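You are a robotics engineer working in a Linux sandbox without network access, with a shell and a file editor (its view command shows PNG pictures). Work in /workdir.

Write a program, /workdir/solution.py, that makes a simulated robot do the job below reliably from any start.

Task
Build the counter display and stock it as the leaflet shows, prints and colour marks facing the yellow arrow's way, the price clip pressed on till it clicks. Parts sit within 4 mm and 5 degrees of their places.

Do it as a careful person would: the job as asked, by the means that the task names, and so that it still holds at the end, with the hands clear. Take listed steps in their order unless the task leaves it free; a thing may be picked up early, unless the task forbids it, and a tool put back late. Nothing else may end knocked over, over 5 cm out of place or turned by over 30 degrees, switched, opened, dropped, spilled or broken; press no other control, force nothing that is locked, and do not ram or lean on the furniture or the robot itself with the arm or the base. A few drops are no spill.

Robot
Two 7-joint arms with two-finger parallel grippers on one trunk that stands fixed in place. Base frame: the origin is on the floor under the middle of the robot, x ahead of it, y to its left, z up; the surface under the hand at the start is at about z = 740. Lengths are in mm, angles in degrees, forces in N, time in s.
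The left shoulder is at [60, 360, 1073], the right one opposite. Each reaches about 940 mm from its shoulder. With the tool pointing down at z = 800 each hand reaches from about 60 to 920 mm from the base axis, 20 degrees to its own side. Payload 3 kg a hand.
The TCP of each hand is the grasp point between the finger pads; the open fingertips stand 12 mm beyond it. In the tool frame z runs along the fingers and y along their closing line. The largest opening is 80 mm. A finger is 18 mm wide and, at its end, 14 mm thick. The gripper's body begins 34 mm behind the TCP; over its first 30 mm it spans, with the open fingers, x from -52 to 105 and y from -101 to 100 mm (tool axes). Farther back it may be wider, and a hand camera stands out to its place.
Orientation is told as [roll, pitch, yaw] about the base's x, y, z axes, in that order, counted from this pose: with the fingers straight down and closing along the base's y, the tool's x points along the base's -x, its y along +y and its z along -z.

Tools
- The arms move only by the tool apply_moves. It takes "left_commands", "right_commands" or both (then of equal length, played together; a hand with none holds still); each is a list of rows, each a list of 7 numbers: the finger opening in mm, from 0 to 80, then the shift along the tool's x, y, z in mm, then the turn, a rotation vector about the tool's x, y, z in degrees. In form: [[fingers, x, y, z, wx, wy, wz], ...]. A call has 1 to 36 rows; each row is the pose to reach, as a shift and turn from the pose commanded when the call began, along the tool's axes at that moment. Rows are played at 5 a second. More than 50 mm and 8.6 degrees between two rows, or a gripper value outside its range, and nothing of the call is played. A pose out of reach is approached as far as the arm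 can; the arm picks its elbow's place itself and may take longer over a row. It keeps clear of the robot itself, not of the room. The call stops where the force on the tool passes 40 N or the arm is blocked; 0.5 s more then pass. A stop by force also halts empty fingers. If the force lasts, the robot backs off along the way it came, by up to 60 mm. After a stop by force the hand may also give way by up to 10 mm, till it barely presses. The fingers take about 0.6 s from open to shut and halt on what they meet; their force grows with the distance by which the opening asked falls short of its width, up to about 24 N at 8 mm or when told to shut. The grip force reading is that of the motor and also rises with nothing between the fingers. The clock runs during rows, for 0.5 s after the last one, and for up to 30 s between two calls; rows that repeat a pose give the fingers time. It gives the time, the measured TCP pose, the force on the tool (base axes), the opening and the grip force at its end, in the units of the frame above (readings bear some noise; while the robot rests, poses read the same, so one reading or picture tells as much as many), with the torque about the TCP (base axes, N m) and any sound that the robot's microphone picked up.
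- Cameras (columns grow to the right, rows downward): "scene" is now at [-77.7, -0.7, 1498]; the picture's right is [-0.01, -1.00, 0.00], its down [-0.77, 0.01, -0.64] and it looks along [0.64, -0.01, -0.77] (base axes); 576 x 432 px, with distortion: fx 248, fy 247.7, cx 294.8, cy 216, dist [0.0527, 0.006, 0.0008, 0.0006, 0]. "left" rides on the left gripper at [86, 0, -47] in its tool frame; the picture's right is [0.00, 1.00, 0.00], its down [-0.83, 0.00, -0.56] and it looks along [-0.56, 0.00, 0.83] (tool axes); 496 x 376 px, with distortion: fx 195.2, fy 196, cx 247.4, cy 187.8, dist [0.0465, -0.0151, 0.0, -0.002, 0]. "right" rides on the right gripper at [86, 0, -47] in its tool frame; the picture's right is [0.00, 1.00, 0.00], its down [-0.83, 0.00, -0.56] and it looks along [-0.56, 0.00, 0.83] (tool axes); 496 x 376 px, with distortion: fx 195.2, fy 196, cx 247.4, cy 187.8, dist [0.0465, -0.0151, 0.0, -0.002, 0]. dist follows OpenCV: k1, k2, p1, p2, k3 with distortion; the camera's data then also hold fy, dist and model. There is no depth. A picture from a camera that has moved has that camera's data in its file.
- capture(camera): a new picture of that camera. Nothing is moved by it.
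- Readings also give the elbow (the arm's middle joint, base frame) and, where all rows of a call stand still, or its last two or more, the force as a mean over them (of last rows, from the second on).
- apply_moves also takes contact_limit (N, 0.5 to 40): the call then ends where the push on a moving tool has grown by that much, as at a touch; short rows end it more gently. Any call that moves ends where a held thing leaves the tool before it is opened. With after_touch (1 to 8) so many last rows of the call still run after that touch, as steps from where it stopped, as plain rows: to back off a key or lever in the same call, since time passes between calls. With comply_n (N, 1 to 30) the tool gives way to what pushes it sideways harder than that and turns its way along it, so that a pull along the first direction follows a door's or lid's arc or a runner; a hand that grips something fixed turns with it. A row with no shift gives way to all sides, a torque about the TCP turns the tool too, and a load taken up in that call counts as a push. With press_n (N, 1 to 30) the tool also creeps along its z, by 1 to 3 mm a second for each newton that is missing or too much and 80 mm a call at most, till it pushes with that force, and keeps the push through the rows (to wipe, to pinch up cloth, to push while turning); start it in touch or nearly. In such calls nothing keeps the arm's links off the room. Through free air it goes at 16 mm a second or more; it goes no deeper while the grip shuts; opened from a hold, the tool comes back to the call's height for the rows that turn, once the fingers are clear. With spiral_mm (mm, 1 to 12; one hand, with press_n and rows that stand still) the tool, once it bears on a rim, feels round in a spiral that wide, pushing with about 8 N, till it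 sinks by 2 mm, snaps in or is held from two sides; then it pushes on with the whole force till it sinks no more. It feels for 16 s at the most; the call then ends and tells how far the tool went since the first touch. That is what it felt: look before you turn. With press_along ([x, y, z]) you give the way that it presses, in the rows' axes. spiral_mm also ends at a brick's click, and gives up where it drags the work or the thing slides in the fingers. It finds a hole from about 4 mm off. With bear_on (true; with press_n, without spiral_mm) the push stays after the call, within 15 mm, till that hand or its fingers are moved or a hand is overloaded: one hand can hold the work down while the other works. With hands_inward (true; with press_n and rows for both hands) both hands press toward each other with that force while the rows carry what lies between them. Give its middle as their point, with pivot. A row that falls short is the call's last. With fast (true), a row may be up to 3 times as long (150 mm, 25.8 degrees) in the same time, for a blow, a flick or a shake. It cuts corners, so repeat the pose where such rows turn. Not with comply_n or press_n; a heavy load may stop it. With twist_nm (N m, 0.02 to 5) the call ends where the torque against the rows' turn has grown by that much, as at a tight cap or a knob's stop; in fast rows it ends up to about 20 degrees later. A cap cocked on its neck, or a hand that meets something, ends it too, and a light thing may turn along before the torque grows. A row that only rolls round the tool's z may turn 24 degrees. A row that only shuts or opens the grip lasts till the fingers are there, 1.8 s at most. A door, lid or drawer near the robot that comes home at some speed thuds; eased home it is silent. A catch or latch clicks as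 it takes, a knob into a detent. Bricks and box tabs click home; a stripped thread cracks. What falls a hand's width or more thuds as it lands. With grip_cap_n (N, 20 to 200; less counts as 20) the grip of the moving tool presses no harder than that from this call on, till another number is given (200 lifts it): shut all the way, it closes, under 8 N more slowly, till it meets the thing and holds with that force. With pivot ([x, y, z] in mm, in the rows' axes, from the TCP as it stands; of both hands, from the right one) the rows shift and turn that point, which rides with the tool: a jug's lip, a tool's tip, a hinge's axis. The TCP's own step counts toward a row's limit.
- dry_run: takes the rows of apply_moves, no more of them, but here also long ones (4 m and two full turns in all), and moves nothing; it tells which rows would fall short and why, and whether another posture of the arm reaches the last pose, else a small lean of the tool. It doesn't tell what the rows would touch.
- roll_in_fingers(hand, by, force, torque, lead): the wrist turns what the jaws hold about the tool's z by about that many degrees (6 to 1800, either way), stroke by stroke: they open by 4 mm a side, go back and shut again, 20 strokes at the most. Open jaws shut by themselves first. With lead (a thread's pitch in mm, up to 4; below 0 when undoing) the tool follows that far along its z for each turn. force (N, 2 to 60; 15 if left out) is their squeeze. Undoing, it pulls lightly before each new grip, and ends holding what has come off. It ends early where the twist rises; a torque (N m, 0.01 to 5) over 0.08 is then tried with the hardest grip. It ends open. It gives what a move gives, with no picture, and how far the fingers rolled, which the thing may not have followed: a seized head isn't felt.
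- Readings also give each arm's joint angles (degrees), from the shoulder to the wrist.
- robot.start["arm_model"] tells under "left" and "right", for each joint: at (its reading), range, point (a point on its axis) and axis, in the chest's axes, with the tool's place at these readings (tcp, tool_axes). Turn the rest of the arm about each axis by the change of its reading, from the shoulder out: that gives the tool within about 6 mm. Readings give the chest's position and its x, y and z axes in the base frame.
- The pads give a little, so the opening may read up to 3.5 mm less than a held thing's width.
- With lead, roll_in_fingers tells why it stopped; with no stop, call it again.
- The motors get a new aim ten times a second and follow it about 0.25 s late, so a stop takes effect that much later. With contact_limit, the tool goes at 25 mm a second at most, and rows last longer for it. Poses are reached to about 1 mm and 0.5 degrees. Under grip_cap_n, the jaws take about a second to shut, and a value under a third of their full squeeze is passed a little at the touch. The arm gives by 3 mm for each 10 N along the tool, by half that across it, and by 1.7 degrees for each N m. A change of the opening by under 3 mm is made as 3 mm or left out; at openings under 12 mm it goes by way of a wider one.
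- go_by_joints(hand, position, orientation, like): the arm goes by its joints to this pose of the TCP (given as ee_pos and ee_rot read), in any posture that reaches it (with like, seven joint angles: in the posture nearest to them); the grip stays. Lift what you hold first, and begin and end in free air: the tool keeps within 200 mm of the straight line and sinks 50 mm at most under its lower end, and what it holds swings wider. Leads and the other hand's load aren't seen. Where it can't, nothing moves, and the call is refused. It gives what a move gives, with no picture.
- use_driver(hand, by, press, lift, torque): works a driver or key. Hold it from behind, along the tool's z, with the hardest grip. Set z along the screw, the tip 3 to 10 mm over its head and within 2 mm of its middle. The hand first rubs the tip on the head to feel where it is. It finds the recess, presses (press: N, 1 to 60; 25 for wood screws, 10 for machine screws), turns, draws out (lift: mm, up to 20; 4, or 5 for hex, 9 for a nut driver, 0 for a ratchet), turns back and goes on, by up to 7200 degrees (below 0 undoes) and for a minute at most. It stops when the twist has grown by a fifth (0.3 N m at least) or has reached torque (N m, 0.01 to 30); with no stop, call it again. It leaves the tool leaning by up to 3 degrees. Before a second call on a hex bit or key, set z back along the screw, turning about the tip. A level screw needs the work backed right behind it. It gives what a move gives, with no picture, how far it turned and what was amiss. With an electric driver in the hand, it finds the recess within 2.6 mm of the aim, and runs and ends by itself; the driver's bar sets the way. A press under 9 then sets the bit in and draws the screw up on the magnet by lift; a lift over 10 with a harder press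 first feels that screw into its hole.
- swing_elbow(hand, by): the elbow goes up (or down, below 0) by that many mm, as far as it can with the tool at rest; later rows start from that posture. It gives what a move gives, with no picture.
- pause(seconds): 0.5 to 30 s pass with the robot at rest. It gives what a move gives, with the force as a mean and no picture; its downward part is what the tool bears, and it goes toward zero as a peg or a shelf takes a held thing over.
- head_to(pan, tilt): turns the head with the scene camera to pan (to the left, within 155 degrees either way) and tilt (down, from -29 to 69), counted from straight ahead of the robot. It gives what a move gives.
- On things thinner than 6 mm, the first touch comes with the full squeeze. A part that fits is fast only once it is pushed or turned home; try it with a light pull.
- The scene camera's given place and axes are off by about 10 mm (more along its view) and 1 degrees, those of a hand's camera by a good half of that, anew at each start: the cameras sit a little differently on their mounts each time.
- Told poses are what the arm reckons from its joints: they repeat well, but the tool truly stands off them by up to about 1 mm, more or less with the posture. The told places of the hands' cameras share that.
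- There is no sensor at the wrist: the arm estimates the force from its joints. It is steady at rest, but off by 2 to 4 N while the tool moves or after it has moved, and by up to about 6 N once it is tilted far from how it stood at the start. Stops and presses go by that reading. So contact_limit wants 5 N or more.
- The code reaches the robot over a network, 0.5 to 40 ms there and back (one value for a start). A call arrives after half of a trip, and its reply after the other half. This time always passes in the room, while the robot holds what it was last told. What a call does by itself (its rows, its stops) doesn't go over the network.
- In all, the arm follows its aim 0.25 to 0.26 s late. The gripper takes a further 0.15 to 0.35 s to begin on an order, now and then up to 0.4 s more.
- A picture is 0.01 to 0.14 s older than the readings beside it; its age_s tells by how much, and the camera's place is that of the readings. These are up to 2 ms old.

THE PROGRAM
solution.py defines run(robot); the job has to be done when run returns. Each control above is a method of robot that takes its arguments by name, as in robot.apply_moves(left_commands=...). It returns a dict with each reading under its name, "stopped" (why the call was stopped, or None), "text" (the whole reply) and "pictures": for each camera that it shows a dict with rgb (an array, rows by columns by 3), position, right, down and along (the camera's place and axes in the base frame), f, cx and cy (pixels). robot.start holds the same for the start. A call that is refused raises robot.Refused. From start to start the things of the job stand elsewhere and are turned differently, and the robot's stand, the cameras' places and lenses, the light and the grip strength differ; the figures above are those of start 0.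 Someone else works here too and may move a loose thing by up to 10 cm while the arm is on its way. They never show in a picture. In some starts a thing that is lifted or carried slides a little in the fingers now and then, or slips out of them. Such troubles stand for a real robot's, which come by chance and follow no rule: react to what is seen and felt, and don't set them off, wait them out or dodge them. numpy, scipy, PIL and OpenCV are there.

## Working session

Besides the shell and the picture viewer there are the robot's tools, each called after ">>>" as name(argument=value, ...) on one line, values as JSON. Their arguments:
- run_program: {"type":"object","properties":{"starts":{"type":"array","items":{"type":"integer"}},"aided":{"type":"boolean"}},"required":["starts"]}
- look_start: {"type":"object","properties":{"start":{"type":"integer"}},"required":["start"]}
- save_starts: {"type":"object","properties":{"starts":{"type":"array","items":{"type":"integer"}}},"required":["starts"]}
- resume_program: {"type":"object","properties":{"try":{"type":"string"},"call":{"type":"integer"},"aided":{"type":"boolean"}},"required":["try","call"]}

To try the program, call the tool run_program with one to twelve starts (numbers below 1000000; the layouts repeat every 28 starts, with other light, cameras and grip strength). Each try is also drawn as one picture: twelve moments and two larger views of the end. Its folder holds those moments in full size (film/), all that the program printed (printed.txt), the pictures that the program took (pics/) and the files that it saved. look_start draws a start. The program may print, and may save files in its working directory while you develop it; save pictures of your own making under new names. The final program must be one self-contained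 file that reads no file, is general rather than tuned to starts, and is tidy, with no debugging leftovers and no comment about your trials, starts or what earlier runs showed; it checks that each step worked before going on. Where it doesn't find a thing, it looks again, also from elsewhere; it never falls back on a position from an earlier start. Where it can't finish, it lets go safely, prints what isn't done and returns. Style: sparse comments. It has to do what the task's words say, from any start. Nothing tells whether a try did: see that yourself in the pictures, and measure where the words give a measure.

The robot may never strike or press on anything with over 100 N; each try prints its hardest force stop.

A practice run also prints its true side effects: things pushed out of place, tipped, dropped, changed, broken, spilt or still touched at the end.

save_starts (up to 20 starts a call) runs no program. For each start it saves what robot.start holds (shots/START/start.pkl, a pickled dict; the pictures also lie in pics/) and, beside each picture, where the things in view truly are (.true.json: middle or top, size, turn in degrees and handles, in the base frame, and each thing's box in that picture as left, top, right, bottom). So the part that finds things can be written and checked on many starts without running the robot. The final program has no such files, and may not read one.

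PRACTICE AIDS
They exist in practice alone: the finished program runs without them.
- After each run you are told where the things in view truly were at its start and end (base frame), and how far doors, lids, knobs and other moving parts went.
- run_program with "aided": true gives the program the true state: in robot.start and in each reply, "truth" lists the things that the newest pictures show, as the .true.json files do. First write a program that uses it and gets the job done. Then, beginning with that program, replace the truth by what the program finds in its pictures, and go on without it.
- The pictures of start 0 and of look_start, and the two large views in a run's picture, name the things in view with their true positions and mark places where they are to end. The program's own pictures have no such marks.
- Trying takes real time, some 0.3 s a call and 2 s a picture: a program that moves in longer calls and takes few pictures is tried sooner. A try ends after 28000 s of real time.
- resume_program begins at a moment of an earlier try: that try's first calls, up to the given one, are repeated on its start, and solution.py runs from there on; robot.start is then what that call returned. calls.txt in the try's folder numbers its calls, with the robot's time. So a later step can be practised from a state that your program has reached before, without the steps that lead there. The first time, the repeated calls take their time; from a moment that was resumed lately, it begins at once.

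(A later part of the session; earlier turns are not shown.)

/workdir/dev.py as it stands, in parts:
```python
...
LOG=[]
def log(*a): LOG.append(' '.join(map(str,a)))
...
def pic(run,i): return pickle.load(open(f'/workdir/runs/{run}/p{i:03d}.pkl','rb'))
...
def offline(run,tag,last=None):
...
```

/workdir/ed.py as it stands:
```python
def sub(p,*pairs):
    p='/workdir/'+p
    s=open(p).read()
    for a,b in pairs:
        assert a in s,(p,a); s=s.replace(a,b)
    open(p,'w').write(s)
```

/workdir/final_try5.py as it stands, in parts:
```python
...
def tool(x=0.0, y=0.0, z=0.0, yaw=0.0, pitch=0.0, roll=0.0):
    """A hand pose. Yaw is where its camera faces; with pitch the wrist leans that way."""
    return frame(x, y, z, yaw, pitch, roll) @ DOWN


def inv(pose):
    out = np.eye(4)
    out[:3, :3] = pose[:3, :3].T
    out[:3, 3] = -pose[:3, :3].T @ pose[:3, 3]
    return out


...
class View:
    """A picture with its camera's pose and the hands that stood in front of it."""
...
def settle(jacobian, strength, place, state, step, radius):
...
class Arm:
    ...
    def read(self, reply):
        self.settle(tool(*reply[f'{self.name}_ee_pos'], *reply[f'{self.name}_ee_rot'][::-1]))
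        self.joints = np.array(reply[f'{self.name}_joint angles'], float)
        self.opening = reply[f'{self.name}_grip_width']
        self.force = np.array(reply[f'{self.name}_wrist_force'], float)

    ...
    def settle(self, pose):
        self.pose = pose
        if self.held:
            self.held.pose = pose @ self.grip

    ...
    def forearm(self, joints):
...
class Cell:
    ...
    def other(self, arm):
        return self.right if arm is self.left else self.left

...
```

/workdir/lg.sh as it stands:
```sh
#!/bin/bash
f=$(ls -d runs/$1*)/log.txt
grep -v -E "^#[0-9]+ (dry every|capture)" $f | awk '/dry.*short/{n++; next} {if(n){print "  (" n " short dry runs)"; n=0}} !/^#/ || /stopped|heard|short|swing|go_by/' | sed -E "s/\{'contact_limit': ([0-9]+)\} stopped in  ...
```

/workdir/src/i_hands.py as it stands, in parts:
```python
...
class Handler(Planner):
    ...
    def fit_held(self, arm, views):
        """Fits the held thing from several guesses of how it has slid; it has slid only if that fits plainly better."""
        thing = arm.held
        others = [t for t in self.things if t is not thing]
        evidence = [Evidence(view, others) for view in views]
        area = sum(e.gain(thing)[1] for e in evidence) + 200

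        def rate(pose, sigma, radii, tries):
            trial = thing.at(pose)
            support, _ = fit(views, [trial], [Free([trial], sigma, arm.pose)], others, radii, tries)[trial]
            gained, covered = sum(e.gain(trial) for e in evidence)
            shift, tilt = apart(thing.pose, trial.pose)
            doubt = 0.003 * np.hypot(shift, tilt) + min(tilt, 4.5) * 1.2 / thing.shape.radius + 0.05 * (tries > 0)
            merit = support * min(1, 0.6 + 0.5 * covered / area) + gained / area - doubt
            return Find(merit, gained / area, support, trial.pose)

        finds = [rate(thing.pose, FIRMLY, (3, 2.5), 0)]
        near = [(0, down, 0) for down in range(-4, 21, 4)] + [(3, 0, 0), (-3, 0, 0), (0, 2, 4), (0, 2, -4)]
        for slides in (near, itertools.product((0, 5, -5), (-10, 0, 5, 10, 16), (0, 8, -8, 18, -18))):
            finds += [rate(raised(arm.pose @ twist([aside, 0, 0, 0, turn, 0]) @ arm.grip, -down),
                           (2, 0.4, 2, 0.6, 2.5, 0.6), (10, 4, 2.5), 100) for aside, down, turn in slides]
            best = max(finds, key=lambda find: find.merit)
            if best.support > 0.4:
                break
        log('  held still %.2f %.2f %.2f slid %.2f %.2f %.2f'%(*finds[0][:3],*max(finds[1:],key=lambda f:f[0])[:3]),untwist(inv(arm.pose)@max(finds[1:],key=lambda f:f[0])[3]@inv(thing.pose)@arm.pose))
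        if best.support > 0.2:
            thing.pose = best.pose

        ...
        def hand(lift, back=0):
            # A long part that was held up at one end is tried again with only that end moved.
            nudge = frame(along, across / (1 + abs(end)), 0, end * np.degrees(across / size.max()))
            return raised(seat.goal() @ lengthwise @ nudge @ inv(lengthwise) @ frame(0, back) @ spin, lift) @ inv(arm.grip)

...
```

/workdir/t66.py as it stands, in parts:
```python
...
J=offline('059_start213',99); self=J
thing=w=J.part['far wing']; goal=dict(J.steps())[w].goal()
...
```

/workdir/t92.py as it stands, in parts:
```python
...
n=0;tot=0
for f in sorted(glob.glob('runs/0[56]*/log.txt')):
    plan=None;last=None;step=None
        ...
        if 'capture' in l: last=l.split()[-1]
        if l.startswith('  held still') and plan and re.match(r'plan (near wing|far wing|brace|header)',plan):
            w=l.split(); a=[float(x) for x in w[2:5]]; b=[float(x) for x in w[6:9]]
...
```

```bash
cd /workdir && python - <<'E'
from ed import sub
sub('src/i_hands.py',("""        for slides in (near, itertools.product((0, 5, -5), (-10, 0, 5, 10, 16), (0, 8, -8, 18, -18))):
""","""        far = itertools.product((0, 5, -5), (-10, 0, 5, 10, 16), (0, 8, -8, 18, -18))
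        swung = itertools.product((0, 7, -7), (0, 8, 16), (30, -30, 44, -44, 58, -58)) if thing.card else ()
        for slides in (near, far, swung):
"""))
E
cat > t93.py <<'E'
from dev import *
import re,sys
cases=[]
for f in sorted(glob.glob('runs/0[56]*/log.txt')):
    plan=None;last=None;step=None
    for l in open(f):
        if l.startswith('== step'): step=l.split()[2]
        if l.startswith('  plan'): plan=l.strip()
        if 'capture' in l: last=l.split()[-1]
        if l.startswith('  held still') and plan and re.match(r'plan (near wing|far wing|brace|header)',plan):
            w=l.split(); a=[float(x) for x in w[2:5]]; b=[float(x) for x in w[6:9]]
            best=a if a[0]>=b[0] else b
            if best[2]<=0.45: cases.append((f.split('/')[1],int(step),int(last[1:]),plan))
for run,step,n,plan in cases:
    m=re.match(r'plan (.*) (left|right) \S+ \((.*)\|(.*)\)',plan); name=m[1]
    nums=[float(x) for x in (m[3]+m[4]).split()]
    if abs(nums[4])>40: continue
    try: J=offline(run,step); p=pic(run,n)
    except Exception as e: print(run,'skip',e); continue
    arm=getattr(J,p['cam']); o=J.other(arm); thing=J.part[name]
    if arm.name!=m[2]: continue
    arm.read(p['read']); o.read(p['read'])
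    arm.held,arm.grip=thing,inv(tool(*nums)); arm.settle(arm.pose); thing.host=None
    if thing not in J.things: J.things.append(thing)
    v=View(p,arm.name,arm.mount,[arm.hand(),o.hand(),o.forearm(o.joints)],J.table)
    t=time.time(); J.fit_held(arm,[v]); print(run,n,name,re.sub(r' +',' ',LOG[-1]),'%.1fs'%(time.time()-t))
E
python t93.py | cut -c1-170
```

```text
051_start178 26 near wing  held still 0.43 -0.02 0.45 slid 0.38 -0.02 0.45 [ 1.02 0.32 0.08 -0.24 -0.5 0.19] 0.6s
051_start178 28 near wing  held still 0.51 0.16 0.36 slid 0.49 0.18 0.37 [ 0.93 0.15 2.03 -0.45 -0.6 -0.4 ] 5.5s
051_start178 30 near wing  held still 0.48 0.12 0.37 slid 0.51 0.16 0.42 [-3.4 0.7 1.74 -0.18 0.65 0.27] 0.6s
051_start178 33 far wing  held still 0.48 0.14 0.34 slid 0.46 0.14 0.39 [-1.72 0.5 0.76 -0.34 0.24 -0.6 ] 5.5s
051_start178 37 far wing  held still 0.57 0.15 0.42 slid 0.49 0.14 0.42 [ 3.55 0.33 -0.63 -0.07 0.18 0.18] 0.6s
059_start213 37 near wing  held still 0.66 0.25 0.41 slid 0.69 0.24 0.52 [ 0.1 0.1 -2.99 0.66 -0.67 0.39] 0.7s
059_start213 39 near wing  held still 0.64 0.31 0.34 slid 0.82 0.31 0.58 [-2.08 0.12 0.77 0.25 -0.06 0.39] 0.7s
059_start213 43 near wing  held still 0.53 0.09 0.44 slid 0.50 0.10 0.46 [-1.99 0.24 1.25 0.23 0.41 0.02] 0.5s
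059_start229 38 near wing  held still 0.71 0.24 0.48 slid 0.78 0.25 0.60 [ 1.1 0.38 0.66 -0.81 0.51 -0.9 ] 0.6s
060_start213 50 far wing  held still 0.55 0.24 0.33 slid 0.60 0.25 0.42 [ 1.9 0.48 -0.14 0.48 0.54 0.18] 0.5s
065_start253 34 far wing  held still 0.62 0.13 0.50 slid 0.59 0.14 0.51 [-0.31 0.59 1.02 -0.26 0.43 -0.42] 0.5s
065_start253 48 brace  held still 0.78 0.53 0.26 slid 0.80 0.48 0.44 [ 3.79 0.85 12.14 -0.61 2.75 0.72] 0.8s
065_start255 23 near wing  held still 0.45 0.07 0.39 slid 0.47 0.09 0.44 [-0.1 0.24 0.26 -0.44 -0.3 -0.74] 0.5s
065_start255 30 far wing  held still 0.45 0.11 0.34 slid 0.44 0.13 0.37 [-1.14 0.62 0.89 -0.28 0.52 -0.45] 5.5s
065_start256 34 far wing  held still 0.56 0.14 0.43 slid 0.50 0.14 0.42 [ 0.27 0.71 -0.28 0.2 -0.15 0.27] 0.6s
065_start261 133 header  held still -0.08 -0.30 0.23 slid 0.20 -0.04 0.40 [ 0.32 0.54 6.75 -0.57 -1.56 0.22] 1.3s
065_start261 143 header  held still -0.25 -0.34 0.11 slid 0.10 0.02 0.36 [ 4.66 1.14 -0.93 -1.05 -17.14 0.65] 12.9s
065_start262 38 brace  held still 0.29 0.02 0.28 slid 0.42 0.25 0.47 [-10.63 0.41 13.2 0.81 29.41 0.62] 4.5s
065_start262 41 brace  held still 0.34 0.11 0.23 slid 0.53 0.43 0.46 [-3.18 -0.57 15.86 0.72 45.68 0.96] 4.6s
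065_start262 42 brace  held still 0.31 0.29 0.03 slid 0.53 0.35 0.40 [ 7.3 -1.25 -10.77 -0.99 -18.75 0.18] 2.4s
```

```bash
cd /workdir && python - <<'E'
from ed import sub
sub('src/i_hands.py',("""        far = itertools.product((0, 5, -5), (-10, 0, 5, 10, 16), (0, 8, -8, 18, -18))
        swung = itertools.product((0, 7, -7), (0, 8, 16), (30, -30, 44, -44, 58, -58)) if thing.card else ()
        for slides in (near, far, swung):
""","""        far = list(itertools.product((0, 5, -5), (-10, 0, 5, 10, 16), (0, 8, -8, 18, -18)))
        if thing.card:
            far += itertools.product((0, 7, -7), (0, 8, 16), (30, -30, 44, -44, 58, -58))
        for slides in (near, far):
"""),("""            if best.support > 0.4:
                break
        log('  held still""","""            if best.support > (0.47 if thing.card else 0.4):
                break
        log('  held still"""))
E
sed -i 's/best\[2\]<=0.45/best[2]<=0.5/' t93.py; python t93.py | cut -c1-170 | awk '{print}' | grep -v " 0\.[0-9]s"
```

```text
051_start152 20 near wing  held still 0.70 0.26 0.45 slid 0.65 0.25 0.48 [ 2.86 -0.07 -0.51 0.17 1.18 0.32] 6.0s
051_start178 26 near wing  held still 0.43 -0.02 0.45 slid 0.38 -0.02 0.45 [ 1.02 0.32 0.08 -0.24 -0.5 0.19] 5.5s
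051_start178 28 near wing  held still 0.51 0.16 0.36 slid 0.49 0.18 0.37 [ 0.93 0.15 2.03 -0.45 -0.6 -0.4 ] 5.7s
051_start178 30 near wing  held still 0.48 0.12 0.37 slid 0.51 0.16 0.42 [-3.4 0.7 1.74 -0.18 0.65 0.27] 5.3s
051_start178 33 far wing  held still 0.48 0.14 0.34 slid 0.46 0.14 0.39 [-1.72 0.5 0.76 -0.34 0.24 -0.6 ] 5.8s
051_start178 37 far wing  held still 0.57 0.15 0.42 slid 0.50 0.14 0.42 [-1.87 0.7 1.33 -0.04 0.02 0.1 ] 5.5s
051_start188 38 far wing  held still 0.61 0.20 0.41 slid 0.56 0.20 0.41 [ 0.29 -0.01 0.2 -0.13 0.08 -0.1 ] 5.7s
054_start145 29 far wing  held still 0.73 0.36 0.37 slid 0.73 0.38 0.45 [-0.26 0.06 -0.2 0.41 2.48 0.47] 6.1s
054_start145 35 far wing  held still 0.74 0.35 0.39 slid 0.70 0.35 0.40 [-1.77 -0.24 0.19 0.14 0.54 0.14] 6.5s
059_start213 43 near wing  held still 0.53 0.09 0.44 slid 0.50 0.10 0.46 [-1.99 0.24 1.25 0.23 0.41 0.02] 5.2s
059_start213 45 near wing  held still 0.50 0.15 0.37 slid 0.52 0.16 0.47 [ 4.69 0.71 5.06 -0.49 0.06 0.68] 5.4s
059_start234 89 brace  held still 0.91 0.50 0.42 slid 0.87 0.48 0.47 [ 0.42 0.05 2.55 -0.13 -2.07 0.31] 5.3s
060_start213 50 far wing  held still 0.55 0.24 0.33 slid 0.60 0.25 0.42 [ 1.9 0.48 -0.14 0.48 0.54 0.18] 5.4s
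060_start213 52 far wing  held still 0.60 0.26 0.35 slid 0.63 0.22 0.50 [ 3.95 0.29 5.3 0.09 -0.44 0.95] 5.6s
062_start214 44 brace  held still 0.99 0.54 0.46 slid 0.97 0.56 0.49 [ 2.13 -0.69 -1.93 0.16 -1.59 0.36] 5.3s
062_start229 31 far wing  held still 0.81 0.37 0.45 slid 0.76 0.37 0.44 [ 0.27 0.46 -0.46 0.18 -0.04 0.1 ] 6.2s
065_start253 48 brace  held still 0.78 0.53 0.26 slid 0.89 0.55 0.46 [ 1.85 0.49 6.93 -0.63 8.37 0.41] 8.4s
065_start253 50 brace  held still 0.82 0.53 0.31 slid 0.93 0.55 0.50 [-1.97 0.72 8.48 -0.59 8.81 0.29] 8.3s
065_start253 52 brace  held still 0.83 0.53 0.32 slid 0.96 0.55 0.52 [-2.74 0.9 7.09 -0.32 7.17 0.43] 9.1s
065_start255 23 near wing  held still 0.45 0.07 0.39 slid 0.47 0.09 0.44 [-0.1 0.24 0.26 -0.44 -0.3 -0.74] 5.4s
065_start255 30 far wing  held still 0.45 0.11 0.34 slid 0.44 0.13 0.37 [-1.14 0.62 0.89 -0.28 0.52 -0.45] 5.4s
065_start256 34 far wing  held still 0.56 0.14 0.43 slid 0.51 0.16 0.43 [-0.94 0.48 5.18 0.1 -0.29 0.15] 5.7s
065_start256 36 far wing  held still 0.50 0.22 0.29 slid 0.49 0.21 0.35 [-1.92 -0.12 2.93 0.13 0.73 0.6 ] 5.7s
065_start261 26 near wing  held still 0.85 0.46 0.40 slid 0.80 0.45 0.41 [-0.45 -0. -0.35 0.01 0.71 -0.03] 5.0s
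065_start261 133 header  held still -0.08 -0.30 0.23 slid 0.20 -0.04 0.40 [ 0.32 0.54 6.75 -0.57 -1.56 0.22] 10.2s
065_start261 137 header  held still -0.28 -0.34 0.07 slid 0.18 -0.01 0.41 [ 6.53 1.15 5.51 -1.9 -6.86 0.61] 10.5s
065_start261 143 header  held still -0.25 -0.34 0.11 slid 0.10 0.02 0.36 [ 4.66 1.14 -0.93 -1.05 -17.14 0.65] 12.0s
065_start262 38 brace  held still 0.29 0.02 0.28 slid 0.42 0.25 0.47 [-10.63 0.41 13.2 0.81 29.41 0.62] 4.2s
065_start262 41 brace  held still 0.34 0.11 0.23 slid 0.53 0.43 0.46 [-3.18 -0.57 15.86 0.72 45.68 0.96] 4.2s
065_start262 42 brace  held still 0.31 0.29 0.03 slid 1.14 1.01 0.57 [ 9.8 0.09 -3.02 -0.53 63.27 0.29] 4.0s
```

```bash
cd /workdir; grep -l "NOTE inspect \['yellow" runs/065_*/log.txt; ./lg.sh 065_start261 200 | sed -n '/== step 16/,/== step 17/p' | head -40; f=$(grep -l "NOTE inspect \['yellow" runs/065_*/log.txt); grep -E "sits yellow serum|placed yellow serum|^  inspect" $f | cut -c1-500
```

```text
runs/065_start258/log.txt
== step 16 header call 626
#632 go_by r t1073 n0 [429.9, -570.2, 1140.6] [-0.1, 0.0, -0.2] w 36.0 F [-0.1, 0.3, -0.7] {'hand': 'right'} 
 plan header right 3.3 (20.0 0.0 86.0 | 180.0 -15.0 0.0) of 178
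 recheck header 0.50 [ 1.1 -0.3 0. 0.1 0. -0.2]
 held still -0.17 -0.29 0.14 slid 0.21 -0.02 0.45 [ 2.6 0.8 12.2 -0.6 -1.8 0.2]
 held still 0.13 -0.16 0.30 slid 0.31 -0.15 0.52 [ 0. 0.4 -0.6 0.6 -0.1 -0.2]
 sight header [ 0.1 0.4 -0.7 0.6 -0.1 -0.2] header 0.45/309 base 0.49/142 near wi 0.43/84 far win 0.42/78 cream t 0.70/329 lip bal 0.63/88 serum t 0.65/92
 cross 0.52
 held still 0.34 -0.15 0.49 slid 0.33 -0.15 0.53 [ 0.3 -0. -0.3 0. 0. 0.1]
 sight header [ 0.1 0. -0.2 -0. -0.1 0. ] header 0.43/305 base 0.50/143 near wi 0.43/84 far win 0.41/75 cream t 0.70/331 lip bal 0.60/84 serum t 0.67/89
 cross 0.52
#656 apply r t1114 n21 [425.0, 111.1, 1005.3] [-166.3, -15.5, 0.5] w 3.3 F [1.6, 0.1, -1.0] cl8 STOP row 13
 lowered header left 29.3
 held still 0.36 -0.13 0.49 slid 0.38 -0.10 0.54 [ 0.2 -0.1 -0.2 -0. -0.7 0.2]
 sight header [ 0.3 -0.3 -0.2 0. -0.8 0.3] header 0.50/311 base 0.52/154 near wi 0.39/75 far win 0.42/75 cream t 0.68/302 lip bal 0.59/81 serum t 0.64/87
 cross 0.49
#663 apply r t1124 n21 [423.3, 111.0, 1005.6] [-166.4, -14.5, 0.9] w 3.3 F [2.0, 0.5, -0.3] cl8 STOP row 13
 lowered header left 29.8
 held still 0.46 -0.07 0.53 slid 0.41 -0.06 0.54 [-0.7 0.3 0.1 0.2 -0.5 -0.3]
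 sight header [-0.3 0.3 -0. 0.2 -0.5 -0.3] header 0.47/315 base 0.51/156 near wi 0.39/71 far win 0.42/76 cream t 0.68/296 lip bal 0.63/90 serum t 0.71/87
 cross 0.49
#670 apply r t1136 n21 [422.0, 112.4, 977.5] [-167.0, -13.7, 1.1] w 3.3 F [2.8, 0.7, 1.5] cl8 STOP row 21
 lowered header left 1.5
 held still 0.25 -0.06 0.31 slid 0.33 0.04 0.35 [ 0.2 0.3 1.5 0.2 -0.4 -0. ]
 sight header [-0. 0.5 1.6 0.1 -0.3 -0.2] header 0.37/453 base 0.50/159 near wi 0.42/60 far win 0.56/69 cream t 0.42/174 lip bal 0.56/57 serum t 0.53/38
 cross 0.35
 sits header [0.4 0.6 0.3 0.2 0.4 0.2]
 placed header 0.64/169
 sits header [0.4 1.3 2. 0.9 0.1 0.8]
== step 17 topper call 678
  sits yellow serum [0.7 0.7 1.3 0.4 0.  0. ]
  placed yellow serum 0.56/112
  sits yellow serum [0.7 0.7 0.6 0.5 0.  0. ]
  inspect base 0.41/318 brace 0.39/18 header 0.50/270 near win 0.52/98 far wing 0.60/92 topper 0.79/89 cream ti 0.63/371 lip balm 0.78/505 serum ti 0.68/433 clip 0.70/203 green cr 0.60/161 yellow c 0.59/166 pink ser 0.69/109 green se 0.66/109 pink lip 0.65/110 green li 0.65/97 yellow l 0.56/101 yellow s 0.54/114 pink cre 0.70/173
  sits yellow serum [1.1 4.9 0.1 4.3 0.  0. ]
```

```bash
cd /workdir && ./lg.sh 065_start262 150 | awk '/== step/{s=$0} /TROUBLE there is no free/{print s}' ; ./lg.sh 065_start262 150 | grep -v "WORK FREE" | grep -B14 -A10 "TROUBLE there is no free" | head -70
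```

```text
== step 13 pink lip balm call 684
== step 13 pink lip balm call 684
 held still 0.70 0.16 0.58 slid 0.64 0.16 0.58 [ 0. 0.1 -0.3 -0. 0.1 -0. ]
 sight yellow serum [ 0.1 -0. -0. -0. 0.1 -0. ] yellow 0.59/32 base 0.49/197 cream t 0.50/450 lip bal 0.69/117 serum t 0.63/72
 cross 0.51
 sits yellow serum [0.5 0.3 0.1 0. 0. 0. ]
 placed yellow serum 0.71/8
 sits yellow serum [1.5 0.7 0. 0.5 0. 0. ]
== step 13 pink lip balm call 684
 plan pink lip balm left 8.9 (0.0 0.0 61.0 | -90.0 40.0 0.0) of 2
 recheck pink lip balm 0.86 [ 0.2 -0.1 0. 0. 0. -1. ]
 search pink lip balm [(1228, 0.87), (1200, 0.87), (476, 0.51), (473, 0.51)]
 (8 short dry runs)
#708 swing l t1215 n0 [275.2, -149.5, 825.0] [-179.1, 39.8, -0.2] w 21.2 F [-0.4, 1.5, -1.7] {'hand': 'left', 'by': 200} 
 (4 short dry runs)
 (4 short dry runs)
 TROUBLE there is no free way for the left hand
 still there base 0.33 0.55
 (8 short dry runs)
#747 swing l t1262 n0 [430.5, 619.5, 1100.0] [-63.5, 25.9, 2.6] w 21.1 F [-1.4, 1.8, 0.2] {'hand': 'left', 'by': 200} 
 (4 short dry runs)
 (4 short dry runs)
 TROUBLE there is no free way for the left hand
 held still 1.05 0.42 0.65 slid 1.00 0.42 0.65 [ 0.2 0.1 -0.3 0.1 0.3 0.1]
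 sight pink lip balm [ 0.2 0.1 -0.3 0.1 0.3 0.1] pink li 0.65/105
#764 apply l t1281 n12 [274.0, -149.7, 810.9] [-178.8, 39.5, 0.4] w 21.2 F [-1.8, 0.7, 0.6] cl6 STOP row 7
 set down pink lip balm left 0.6
#772 go_by l t1297 n0 [429.8, 570.2, 1140.2] [0.2, 0.1, 0.1] w 35.2 F [-3.0, 1.0, -1.0] {'hand': 'left'} 
 still there base 0.31 0.25
 search [(11197, 0.54), (0, 0.18)]
 found 11198 0.27 0.54 (403.4 140.0 740.0 | -89.8 0.0 0.0) 
 turns [9093]
 plan pink lip balm left 3.8 (0.0 0.0 61.0 | 90.0 -9.0 0.0) of 47
```

```bash
cd /workdir && cat src/g_survey.py
```

```text
# ---------------------------------------------------------------- knowing where things are

RACKED = {'brace': frame(0, -35), 'header': frame(), 'near wing': frame(0, 35, 0, -90), 'far wing': frame(0, 70, 0, -90),
          'topper': frame(-80, -90, 36)}
IN_RACK = {'brace': (2, 0.5, 0, 1, 0, 0.3), 'header': (2, 0.5, 0, 1, 0, 0.3), 'near wing': (0.5, 2, 0, 0, 1, 0.3),
           'far wing': (0.5, 2, 0, 0, 1, 0.3), 'topper': (2, 0.7, 0.4, 1.5, 1.5, 1), 'clip': (3, 0.5, 0.4, 1.5, 0, 0.4)}
ON_FIN = frame(55, -90, 29.5)
HOLES = [(x, -70) for x in (-99, -33, 33, 99)] + [(x, -128) for x in (-112, -56, 0, 56, 112)]
ANYWHERE = (np.array([520.0, 0.0]), 800.0)
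OVERVIEWS = [[(455, 230, 0, 14), (455, -230, 0, 14), (480, 90, 70, -4)],
             [(480, -90, -70, -4), (540, 330, 0, 5), (540, -330, 0, 5)],
             [(380, 120, 30, -4), (380, -120, -30, -4), (540, 150, 100, 0)]]
Find = collections.namedtuple('Find', 'merit share support pose')


class Part(Thing):
    """A thing with its telling materials, the ways it can lie and the turns that leave its outline alike."""

    def __init__(self, name, shape, keys=(), rests=((0, 0),), twins=()):
        super().__init__(name, shape, None)
        self.keys, self.rests = keys, lying(shape, *rests)
        self.host = self.play = self.merit = None
        self.sure, self.askew, self.reviewed, self.examined = True, False, False, False
        self.usual, self.round = shape, name.endswith('serum')
        self.hollow, self.goods = name.endswith(('tier', 'cream', 'lip balm')), name.endswith(tuple(SIZES))
        self.card = name.endswith(('wing', 'brace', 'header'))
        middle = frame(*shape.middle)
        self.twins = [frame()] + [middle @ turn @ inv(middle) for turn in twins]

    @property
    def bearing(self):
        """The heading of its longest axis that lies about level."""
        return heading(self.pose[:, np.argmax((self.shape.high - self.shape.low) * (abs(self.pose[2, :3]) < 0.7))])

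    def resting(self, pose):
        return any(abs(pose[2, :3] - rest[2, :3]).max() < 0.1 for rest in self.rests)

    def alike(self, pose):
        """The poses with the same outline as this one in which it can rest."""
        poses = [pose @ twin for twin in self.twins]
        return poses if self.askew else list(filter(self.resting, poses)) or [pose]

    def holding(self, contents, keys):
        """This part and the things in it, each given with its pose in it, as one."""
        if not contents:
            return self
        return Part('', joined((self.shape, frame()), *((t.shape, pose) for t, pose in contents.items())), keys)

    def freedom(self, scale=1.0):
        """How it may have moved: within its play where something holds it, else along the top it stands on."""
        if self.host:
            return Free([self], np.multiply(self.play, scale))
        return loosely(self, 2 * scale, 1.5 * scale, self.askew)


def all_parts():
    half, flip = frame(yaw=180), frame(pitch=180)
    quarters = [frame(yaw=yaw) for yaw in (90, 180, 270)]
    flat = ON_SIDES[:2]
    parts = [Part('base', base_shape(), ['yellow'], twins=quarters), Part('rack', rack_shape()), Part('tray', tray_shape()),
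             Part('leaflet', leaflet_shape()), Part('brace', brace_shape(), ['wood'], flat, [flip]),
             Part('header', header_shape(), ['card'], flat, [half, flip, half @ flip]),
             Part('near wing', wing_shape(), ['teal'], ON_SIDES[2:]), Part('far wing', wing_shape(), ['teal'], ON_SIDES[2:]),
             Part('topper', topper_shape(), ['red'], flat, [frame(pitch=pitch) for pitch in (90, 180, 270)]),
             Part('clip', clip_shape(), ['clip', 'price'], flat, [flip])]
    for kind in STEPS:
        parts.append(Part(f'{kind} tier', tier_shape(kind), ['white'], twins=[half]))
        turns = {'cream': [half], 'serum': [], 'lip balm': quarters}[kind]
        twins = turns + [flip] + [flip @ turn for turn in turns]
        rests = [(0, 0)] + ON_SIDES[:1 if kind == 'serum' else 4]
        parts += [Part(f'{colour} {kind}', goods_shape(kind, colour), [colour], rests, twins) for colour in POCKETS]
    return {part.name: part for part in parts}


def grid_of(pose, xs, ys, zs):
    return apply(pose, list(itertools.product(xs, ys, zs)))


class Survey(Cell):
    """Finds the things and keeps track of them."""

    def __init__(self, robot):
        super().__init__(robot)
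        self.part = all_parts()
        self.base, self.rack, self.tray, self.clip = (self.part[name] for name in ('base', 'rack', 'tray', 'clip'))
        self.header, self.brace = self.part['header'], self.part['brace']
        self.wings = [self.part['near wing'], self.part['far wing']]
        self.tiers = [self.part[f'{kind} tier'] for kind in ('cream', 'lip balm', 'serum')]

    def put(self, thing, pose, host=None, play=None):
        thing.pose, thing.host, thing.play = pose, host, play
        thing.askew = thing.examined = False
        if thing not in self.things:
            self.things.append(thing)

    def forget(self, *things):
        self.things = [t for t in self.things if t not in things]

    def with_contents(self, thing):
        return [thing] + [t for t in self.things if t.host is thing]

    def freedoms(self, things, scale=1.0):
        """Each thing may move in its own way, and with what holds it."""
        hosts = {t.host or t for t in things}
        return ([on_table(self.with_contents(host), 2 * scale, scale) for host in self.things if host in hosts]
                + [thing.freedom(scale) for thing in things if thing.host or thing.askew])

    def floor(self, places):
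        """The height of the table, or of a plate on it, at some places."""
        heights = np.full(len(places), TABLE)
        for thing in (self.rack, self.tray, self.base):
            if thing in self.things:
                local = apply(inv(thing.pose), np.c_[places, heights])[:, :2]
                over = (abs(local - thing.shape.centres[0, :2]) < thing.shape.halves[0, :2] + 7).all(1)
                heights[over] = TABLE + 2 * thing.shape.halves[0, 2]
        return heights

    def rate(self, thing, pose, evidence, rough=True):
        """Fits a thing from a guess, and tells how well the pictures bear it out."""
        trial = thing.at(pose)
        views = [e.view for e in evidence if e.view.inside(e.view.project(trial.middle), -40)] or [evidence[0].view]
        near = [t for t in self.things if t is not thing
                and np.linalg.norm(t.middle - trial.middle) < t.shape.radius + thing.shape.radius + 120]
        if rough:
            fit(views, [trial], [loosely(trial, 6, 7, thing.askew)], near, (8, 3), 200)
        support, count = fit(views, [trial], [loosely(trial, 1, 1, thing.askew)], near, (2.5,), 0)[trial]
        gained, area = sum(e.gain(trial) for e in evidence)
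        return Find(max(gained + 14 * (support - 0.2) * count, 0) * support, gained / (area + 20), support, trial.pose)

    def turnings(self, thing, pose, evidence):
        """How well each way round fits a thing in this place, the best first."""
        return sorted((self.rate(thing, p, evidence, False) for p in thing.alike(pose)), key=lambda find: -find.merit)

    def search(self, thing, evidence, where=ANYWHERE, guesses=(), floor=None):
        """The likeliest pose of a thing."""
        floor = floor or self.floor
        poses = [*guesses, *candidates(evidence, thing.shape, thing.keys, thing.rests, floor, *where)]
        finds = [self.rate(thing, pose, evidence) for pose in poses]
        for number, find in enumerate(finds[len(guesses):], len(guesses)):
            trial = thing.at(find.pose)
            sunk = floor(trial.middle[None, :2])[0] - trial.corners[:, 2].min()
            if abs(sunk) > 2:
                ray = trial.middle - evidence[0].eye
                finds[number] = max(find._replace(merit=0.8 * find.merit), self.rate(
                    thing, shifted(find.pose, ray * sunk / min(ray[2], -30)), evidence), key=lambda find: find.merit)
        finds.sort(key=lambda find: -find.merit)
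        finds = [turned for find in finds[:2] for turned in self.turnings(thing, find.pose, evidence)]
        log('  search',thing.name,sorted([(int(f.merit),round(float(f.support),2)) for f in finds])[::-1][:4])
        return max(finds, key=lambda find: find.merit, default=Find(0, 0, 0, None))

    def weigh(self, thing, find):
        """A find counts for less as it floats or is sunk in something; only upright goods stand in holes."""
        gap = gap_between(blocks_of([thing.at(find.pose)]), self.obstacles(thing))
        in_hole = thing.goods and find.pose[2, 2] > 0.99 and -14 < gap < 0
        return find if in_hole else find._replace(merit=find.merit * np.clip(1.12 - abs(gap) / 18, 0, 1))

    def search_tumbled(self, thing, evidence, where, guesses):
        """The likeliest pose of a thing that may lie in any way, as long as it rests on something."""
        def weighed(finds):
            return sorted((self.weigh(thing, find) for find in finds), key=lambda find: -find.merit)

        thing.askew = True
        poses = [*guesses, *candidates(evidence, thing.shape, thing.keys, thing.rests, self.floor, *where, True)]
        finds = weighed([self.rate(thing, pose, evidence) for pose in poses])
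        finds = weighed([self.rate(thing, pose, evidence) for find in finds[:2] for pose in thing.alike(find.pose)])
        log('  tumbled',thing.name,[(int(f.merit),round(float(f.support),2)) for f in finds][:4])
        return max(finds, key=lambda find: find.merit, default=Find(0, 0, 0, None))

    def find(self, thing, evidence, where=ANYWHERE, guesses=(), fallen=False):
        """Finds a thing in some views. One that may have fallen is taken to lie askew if that fits plainly better."""
        thing.askew = False
        found = flat = self.search(thing, evidence, where, () if fallen else guesses)
        if fallen:
            flat = self.weigh(thing, flat) if flat.merit else flat
            tumbled = self.search_tumbled(thing, evidence, where, guesses)
            found = tumbled if tumbled.merit > 1.2 * flat.merit else flat
        # The wings and the rack differ little from the table in colour.
        share = max(found.share, 0.21 * (thing in self.wings), 0.25 * ('plate' in thing.keys))
        if found.support < 0.3 or found.support + share < 0.55 or found.merit < 150:
            return False
        log('  found',thing.name,'%.0f %.2f %.2f'%found[:3],pstr(found.pose),'askew'*(found is not flat))
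        self.put(thing, found.pose)
        thing.askew, thing.merit = found is not flat, found.merit
        self.turn_right(thing, evidence)
        for e in evidence:
            e.gain(thing, keep=True)
        return True

    def tell_apart(self, tiers, views):
        """Tiers differ only by their pockets: gives each of their places to the kind that fits it best."""
        places = [tier.pose for tier in tiers]
        self.forget(*tiers)
        best = {}
        for i, place in enumerate(places):
            evidence = self.evidence(views, place[:3, 3], 2)
            best.update({(tier, i): self.turnings(tier, place, evidence)[0] for tier in tiers})
            log('  kinds',[int(best[t,i].merit) for t in tiers])
        order = max(itertools.permutations(range(len(tiers))),
                    key=lambda order: sum(best[pair].merit for pair in zip(tiers, order)))
        for pair in zip(tiers, order):
            self.put(pair[0], best[pair].pose)
            pair[0].sure = True

    def find_furniture(self, views):
        """The table, the base, the racks and the leaflet, roughly."""
        self.things, self.table = [], table_outline(views)
        for view in views:
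            view.table = self.table
        tiers = {tier: frame(0, 66 * i) for i, tier in enumerate(self.tiers)}
        cards = {self.part[name]: pose for name, pose in RACKED.items()}
        for thing, contents, keys in ((self.tray, tiers, ['wood']), (self.base, {}, []),
                                      (self.rack, cards, ['red', 'plate', 'teal', 'wood'])):
            whole = thing.holding(contents, keys)
            best = max((self.search(whole, [Evidence(view, self.things)], floor=lambda xy: np.full(len(xy), TABLE))
                        for view in views), key=lambda find: find.merit)
            if best.support < 0.28 or best.merit < 900:
                return False
            self.put(thing, best.pose)
            for part, pose in contents.items():
                self.put(part, thing.pose @ pose, *((thing, IN_RACK[part.name]) if thing is self.rack else ()))
        self.bench.pose = frame(*self.tray.pose[:2, 3] - [228, 0], TABLE)
        self.table = ConvexHull(np.maximum(self.table.points, [self.tray.pose[0, 3] - 208, -np.inf]))
        for view in views:
            view.table = self.table
        self.find_leaflet(views)
        return True

    def find_leaflet(self, views):
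        """Its foot is a long line that faces the robot, with paper behind it and none before it or past its ends."""
        leaflet = self.part['leaflet']
        along = np.linspace(-200, 200, 13)
        paper = [(x, y, 5 + 1.684 * y) for x in along for y in (5, 40)]
        bare = [(x, -12, 0) for x in along] + [(x, y, 5 + 1.684 * y) for x in (-228, 228) for y in (5, 20, 40)]
        weights = np.r_[np.full(len(paper), 1 / len(paper)), np.full(len(bare), -1 / len(bare))]
        places = np.mgrid[500:1100:8, -700:700:16, TABLE:TABLE + 1].reshape(3, -1).T
        found = []
        for view in views:
            evidence = Evidence(view, self.things)
            pale = agreement(evidence.seen, logarithm(0.8 * PALETTE[MATERIAL['paper']])) * (evidence.known < 0.4)
            pale = np.where(evidence.depth > 0, pale, 0.3)
            for yaw in range(-129, -50, 3):
                pixels = view.project(places[:, None] + apply(frame(yaw=yaw), paper + bare))
                scores = np.where(view.inside(pixels), pale[evidence.cells(pixels)], 0.3) @ weights
                found.append((scores.max(), view, frame(*places[scores.argmax()], yaw)))
        _, view, pose = max(found, key=lambda f: f[0])
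        self.put(leaflet, pose @ frame(0, 0, 5, roll=-30.7))
        r=fit([view], [leaflet], [on_table([leaflet], 8, 2, pose[:3, 3])], self.things)
        log('leaflet %.2f %.2f'%(_,r[leaflet][0]),pstr(leaflet.pose))

    def locate(self, view):
        """Fits a view to the base from several guesses, as a base that is off along its walls still fits them."""
        base, start, finds = self.base, view.pose, []
        for shift in ((0, 0), (18, 0), (-18, 0), (0, 18), (0, -18)):
            view.pose = shifted(start, base.pose[:3, :2] @ shift)
            support, _ = fit([view], [base], [Free([view], [7, 7, 9, 0.7, 0.7, 0.7])], self.things, (18, 7, 3), 1500)[base]
            finds.append((support + crosswise([view], [base], self.things), view.pose))
        view.pose = max(finds, key=lambda find: find[0])[1]

    def mount_roughly(self, arm, views):
        """Finds how a hand's camera sits on its mount, from views of the base at different turns of the wrist."""
        base = self.base
        self.turn_right(base, [Evidence(view, [t for t in self.things if t is not base]) for view in views])
        start = base.pose
        for view in views:
            self.locate(view)

        def misses(values):
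            about = start @ frame(values[6], values[7], 0, values[8]) @ inv(start)
            errors = [untwist(inv(view.told @ twist(values[:6])) @ about @ view.pose) for view in views]
            return np.r_[(np.array(errors) * [1, 1, 1, 4, 4, 4]).ravel(),
                         values * [0.1, 0.1, 0.1, 1.5, 1.5, 1.5, 0.1, 0.1, 0.2]]

        values = least_squares(misses, np.zeros(9), loss='soft_l1').x
        log('mount',arm.name,values,abs(misses(values)).max().round(1))
        base.pose = start @ frame(values[6], values[7], 0, values[8])
        arm.mount = twist(values[:6])
        self.remount(views)

    def remount(self, views):
        for view in views:
            view.pose = view.told @ (self.left if view.camera == 'left' else self.right).mount

    def mount_finely(self, views):
        """Fits both cameras' mounts and the larger things together. Gives how well the base and the rack fit."""
        things = [t for t in self.things if t.name != 'leaflet']
        for thing in (self.rack, self.tray):
            group = self.with_contents(thing)
            fit(views, group, [on_table(group, 7, 1.5)], self.things, (12, 4))
        for _ in range(5):
            mounts = [Free([v for v in views if v.camera == arm.name], [2, 2, 2, 0.5, 0.5, 0.5]) for arm in self.arms]
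            wobbles = [Free([view], [0.25, 0.25, 0.25, 0.04, 0.04, 0.04]) for view in views]
            self.remount(views)
            supports = fit(views, things, mounts + wobbles + self.freedoms(things), self.things, (4, 3, 2.5), 0)
            for arm, free in zip(self.arms, mounts):
                arm.mount = arm.mount @ twist(free.value)
                log('mount',arm.name,untwist(arm.mount),free.value)
            if max(abs(free.value).max() for free in mounts) < 0.5:
                break
        log(' '.join('%s %.2f'%(t.name,supports[t][0]) for t in things),pstr(self.base.pose))
        return min(supports[self.base][0], supports[self.rack][0])

    def find_tiers(self, views):
        guesses = [tier.pose for tier in self.tiers]
        self.forget(*self.tiers)
        evidence = self.evidence(views, self.tray.middle)
        return [tier for tier in self.tiers if self.find(tier, evidence, guesses=guesses)]

    def find_clip(self, views):
        """It hangs on the rack's fin or lies near by, where it may lean on something."""
        clip, on_fin = self.clip, self.rack.pose @ ON_FIN
        if not self.find(clip, self.evidence(views, on_fin[:3, 3]), (self.rack.middle, 350), [on_fin]):
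            return
        if clip.pose[2, 2] > 0.9:
            self.put(clip, clip.pose, self.rack, IN_RACK['clip'])
        else:
            self.forget(clip)
            self.find(clip, self.evidence(views, clip.middle), (clip.middle, 100), self.landings(clip), True)

    def find_goods(self, views):
        evidence = self.evidence(views, apply(self.tray.pose, [70, -100, 40]))
        goods = [self.part[f'{colour} {kind}'] for kind in ('cream', 'serum', 'lip balm') for colour in POCKETS]
        for thing in goods * 2:
            if thing not in self.things:
                holes = [thing.at(self.tray.pose @ frame(x, y)) for x, y in HOLES]
                hole = max(holes, key=lambda trial: sum(e.gain(trial)[0] for e in evidence))
                self.find(thing, evidence, guesses=[hole.pose])

    def evidence(self, views, place, count=3):
        """What the views that best show a place have to tell."""
        def remoteness(view):
            pixel = view.project(place)
            return np.linalg.norm(view.pose[:3, 3] - place) + np.linalg.norm(pixel - view.centre)

        return [Evidence(view, self.things) for view in sorted(views, key=remoteness)[:count]]

    def turn_right(self, thing, evidence):
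        """Turns a thing the way round that fits best, and notes whether that is beyond doubt."""
        gains = sorted(((sum(e.gain(thing.at(pose))[0] for e in evidence), pose) for pose in thing.alike(thing.pose)),
                       key=lambda option: -option[0])
        log('  turns',thing.name,[int(g[0]) for g in gains[:4]])
        thing.pose = gains[0][1]
        thing.sure = len(gains) < 2 or gains[0][0] - gains[1][0] > 30 + 0.01 * gains[0][0]

    def examine(self, thing, earlier=()):
        """Looks closely at a loose thing, from more sides till it is plain which way round it lies."""
        arm = self.free_arm(thing.middle)
        along = thing.bearing + 180 * (abs(wrap(thing.bearing - heading(thing.middle - arm.shoulder))) > 90)
        views, askew = [], thing.askew
        for turn in (0, 180, 90, -90):
            views.append(self.look(arm, thing.corners, 110 + thing.shape.radius, dip=45,
                                   azimuth=along + turn + 55 * (thing.name in RACKED)))
            if askew and len(views) < 2:
                continue
            self.forget(thing)
            evidence = [Evidence(view, self.things) for view in [*views, *earlier]]
            if not self.find(thing, evidence, (thing.middle, 130), [thing.pose], askew or bool(earlier)):
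                raise Moved(thing, 'is not where it was')
            if thing.sure:
                break
        thing.sure = thing.examined = True

    def free_arm(self, place):
        arm = self.left if place[1] > 0 else self.right
        return self.other(arm) if arm.held else arm

    def review(self, thing):
        """Two close views of the faces of a thing that stands upright."""
        arm = self.free_arm(thing.middle)
        ahead = heading(thing.pose[:, (thing.shape.high - thing.shape.low)[:2].argmin()])
        return [self.look(arm, thing.corners, 130 + thing.shape.radius, azimuth=ahead + turn, dip=40, either=True)
                for turn in (-30, 30)]

    def still_there(self, thing):
        """Whether a second look shows a thing in what holds it, or the base or the rack where it was."""
        things, views = [thing, thing.host] if thing.host else self.with_contents(thing), self.review(thing)
        before = {t: t.pose for t in self.things}
        support, _ = fit(views, things, self.freedoms([thing], 1.5), self.things, (8, 3))[thing]
        log('  still there',thing.name,'%.2f %.2f'%(support,crosswise(views, things, self.things)))
        thing.reviewed = support > 0.35 if thing.host else crosswise(views, things, self.things) > 0.3
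        if not thing.reviewed:
            for t, pose in before.items():
                t.pose = pose
        return thing.reviewed

    def check_base(self, views):
        """A base that was moved along its walls still fits them, so its edges have to fit both ways."""
        display = [t.at(t.pose) for t in self.with_contents(self.base)]
        others = [t for t in self.things if self.base not in (t, t.host)]
        log('  cross %.2f'%crosswise(views, display, others))
        if not self.base.reviewed and crosswise(views, display, others) < 0.17:
            fit(views, display, [on_table(display, 1, 0.5)], others, (5, 3))
            if crosswise(views, display, others) < 0.2:
                raise Moved(self.base, 'is not where it was')

    def scan(self, place, height):
        """Two views of the table around a place, from above whatever of this height may be there."""
        arm, views, area = self.free_arm(place), [], frame(*place, TABLE)
        unknown = Thing('unknown', Shape([box(-150, 150, -150, 150, 0, height, 'white')]), area)
        for turn in (-45, 45):
            try:
                views.append(self.look(arm, grid_of(area, (-120, 0, 120), (-120, 0, 120), [20]), 260, dip=68,
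                                       azimuth=heading(place - arm.shoulder[:2]) + turn, keep_off=[unknown]))
            except Trouble:
                continue
        return views

    def landings(self, thing):
        """How a thing may stand after a fall straight down: on or in what lies under it, upright or leaning."""
        foot = frame(*thing.middle[:2], thing.corners[:, 2].min(), thing.bearing)
        floor = at_height(foot, self.floor(thing.middle[None, :2])[0])
        return [raised(floor, lift) @ frame(roll=lean) @ inv(foot) @ thing.pose
                for lift in (0, 16, 36) for lean in (0, 5, -5, 12, -12, 24, -24)]

    def look_for(self, thing):
        """Searches around where a thing was last seen, then all over the table. A faint likeness is tried last."""
        holders = {self.base: ['yellow', 'teal'], self.rack: ['plate', 'wood']}
        if (thing.host or thing in holders) and thing in self.things and self.still_there(thing):
            return
        if thing.host is self.rack and not self.still_there(self.rack):
            thing = self.rack
        places, guesses = ([], []) if thing.pose is None else ([thing.middle[:2]], self.landings(thing))
        rest = [self.tray.pose[:2, 3] + shift for shift in itertools.product((-60, 200), range(-250, 751, 250))]
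        places += sorted(rest, key=lambda place: np.linalg.norm(place - (places or rest)[0]))
        contents = {t: inv(thing.pose) @ t.pose for t in self.things if t.host is thing}
        whole = thing.holding(contents, holders.get(thing))
        self.forget(thing)
        finds = []
        for count, place in enumerate(places, 1):
            views = self.scan(place, max(110, whole.shape.high[2] + 5))
            fallen = thing not in holders and len(views) > 1
            self.forget(*contents)
            evidence = [Evidence(view, self.things) for view in views]
            if views and self.find(whole, evidence, (place, 230), guesses * (fallen and count < 4), fallen):
                finds.append((whole.merit, whole.pose, whole.askew, views))
                finds.sort(key=lambda find: find[0])
                self.forget(whole)
            self.things += contents
            while finds and (finds[-1][0] > 700 or count in (4, len(places))):
                _, pose, askew, views = finds.pop()
                self.put(thing, pose)
                thing.askew = askew
                for t, within_it in contents.items():
                    self.put(t, pose @ within_it, thing, t.play)
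                try:
                    return None if thing in holders and whole.sure else self.examine(thing, views)
                except (Moved, Trouble):
                    self.forget(thing)
        raise Trouble(f'the {thing.name} is not to be seen')

    def overview(self):
        """Views from high above, as many as it takes to find the furniture."""
        views = []
        for places in OVERVIEWS:
            for x, y, yaw, pitch in places:
                arm = self.left if y > 0 else self.right
                self.travel(arm, tool(x, y, 1120, yaw, pitch))
                views.append(self.picture(arm))
            if self.find_furniture(views):
                return views
        raise Trouble('the base, the rack or the tray is not to be seen')

    def close_views(self, swing):
        """Views of the base from all round, of the rack and of the tray, from above any goods that may be there."""
        views, unknown = [], Part('goods', Shape([box(-150, 330, -260, 170, 0, 95, 'white')]))
        for arm in self.arms:
            self.put(unknown, self.tray.pose)
            ahead = heading(self.base.middle - arm.shoulder) + swing
            near = [self.look(arm, grid_of(self.base.pose, (-110, 0, 110), (-100, 0, 100), [38]), 230,
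                              azimuth=ahead + turn * arm.side, dip=dip) for turn, dip in ((60, 62), (-30, 75), (-120, 62))]
            views += near
            if arm is self.left:
                cards = np.vstack([grid_of(self.rack.pose, (-120, 0, 120), [y], [z])
                                   for y, z in ((-170, 0), (-125, 1), (-60, 1), (-35, 56), (0, 100))])
                views += [self.look(arm, cards, 230, azimuth=heading(self.rack.pose[:, 0]) + turn, dip=dip)
                          for turn, dip in ((60, 55), (0, 75))]
            else:
                for xs, ys, azimuth, dip in (((-120, 120), (0, 132), 0, 75), ((-120, 250), (-200, 0), 0, 70),
                                             ((0, 250), (-200, 100), 80, 60)):
                    views.append(self.look(arm, grid_of(self.tray.pose, xs, ys, [100]), 220, azimuth=azimuth, dip=dip))
            self.forget(unknown)
            self.mount_roughly(arm, near)
        return views

    def survey(self):
        """Finds all things; it begins again where the views do not agree with each other."""
        for arm in self.arms:
            self.move(arm, at_height(arm.aim, max(arm.aim[2, 3], 1125)))
        for swing, least in ((0, 0.42), (20, 0.38), (-20, 0.3)):
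            self.overviews = self.overview()
            views = self.overviews + self.close_views(swing)
            self.remount(views)
            tiers = self.find_tiers(views)
            if self.mount_finely(views) > least:
                self.tell_apart(tiers, views)
                self.find_clip(views)
                self.find_goods(views)
                return
        raise Trouble('the views do not agree with each other')
```

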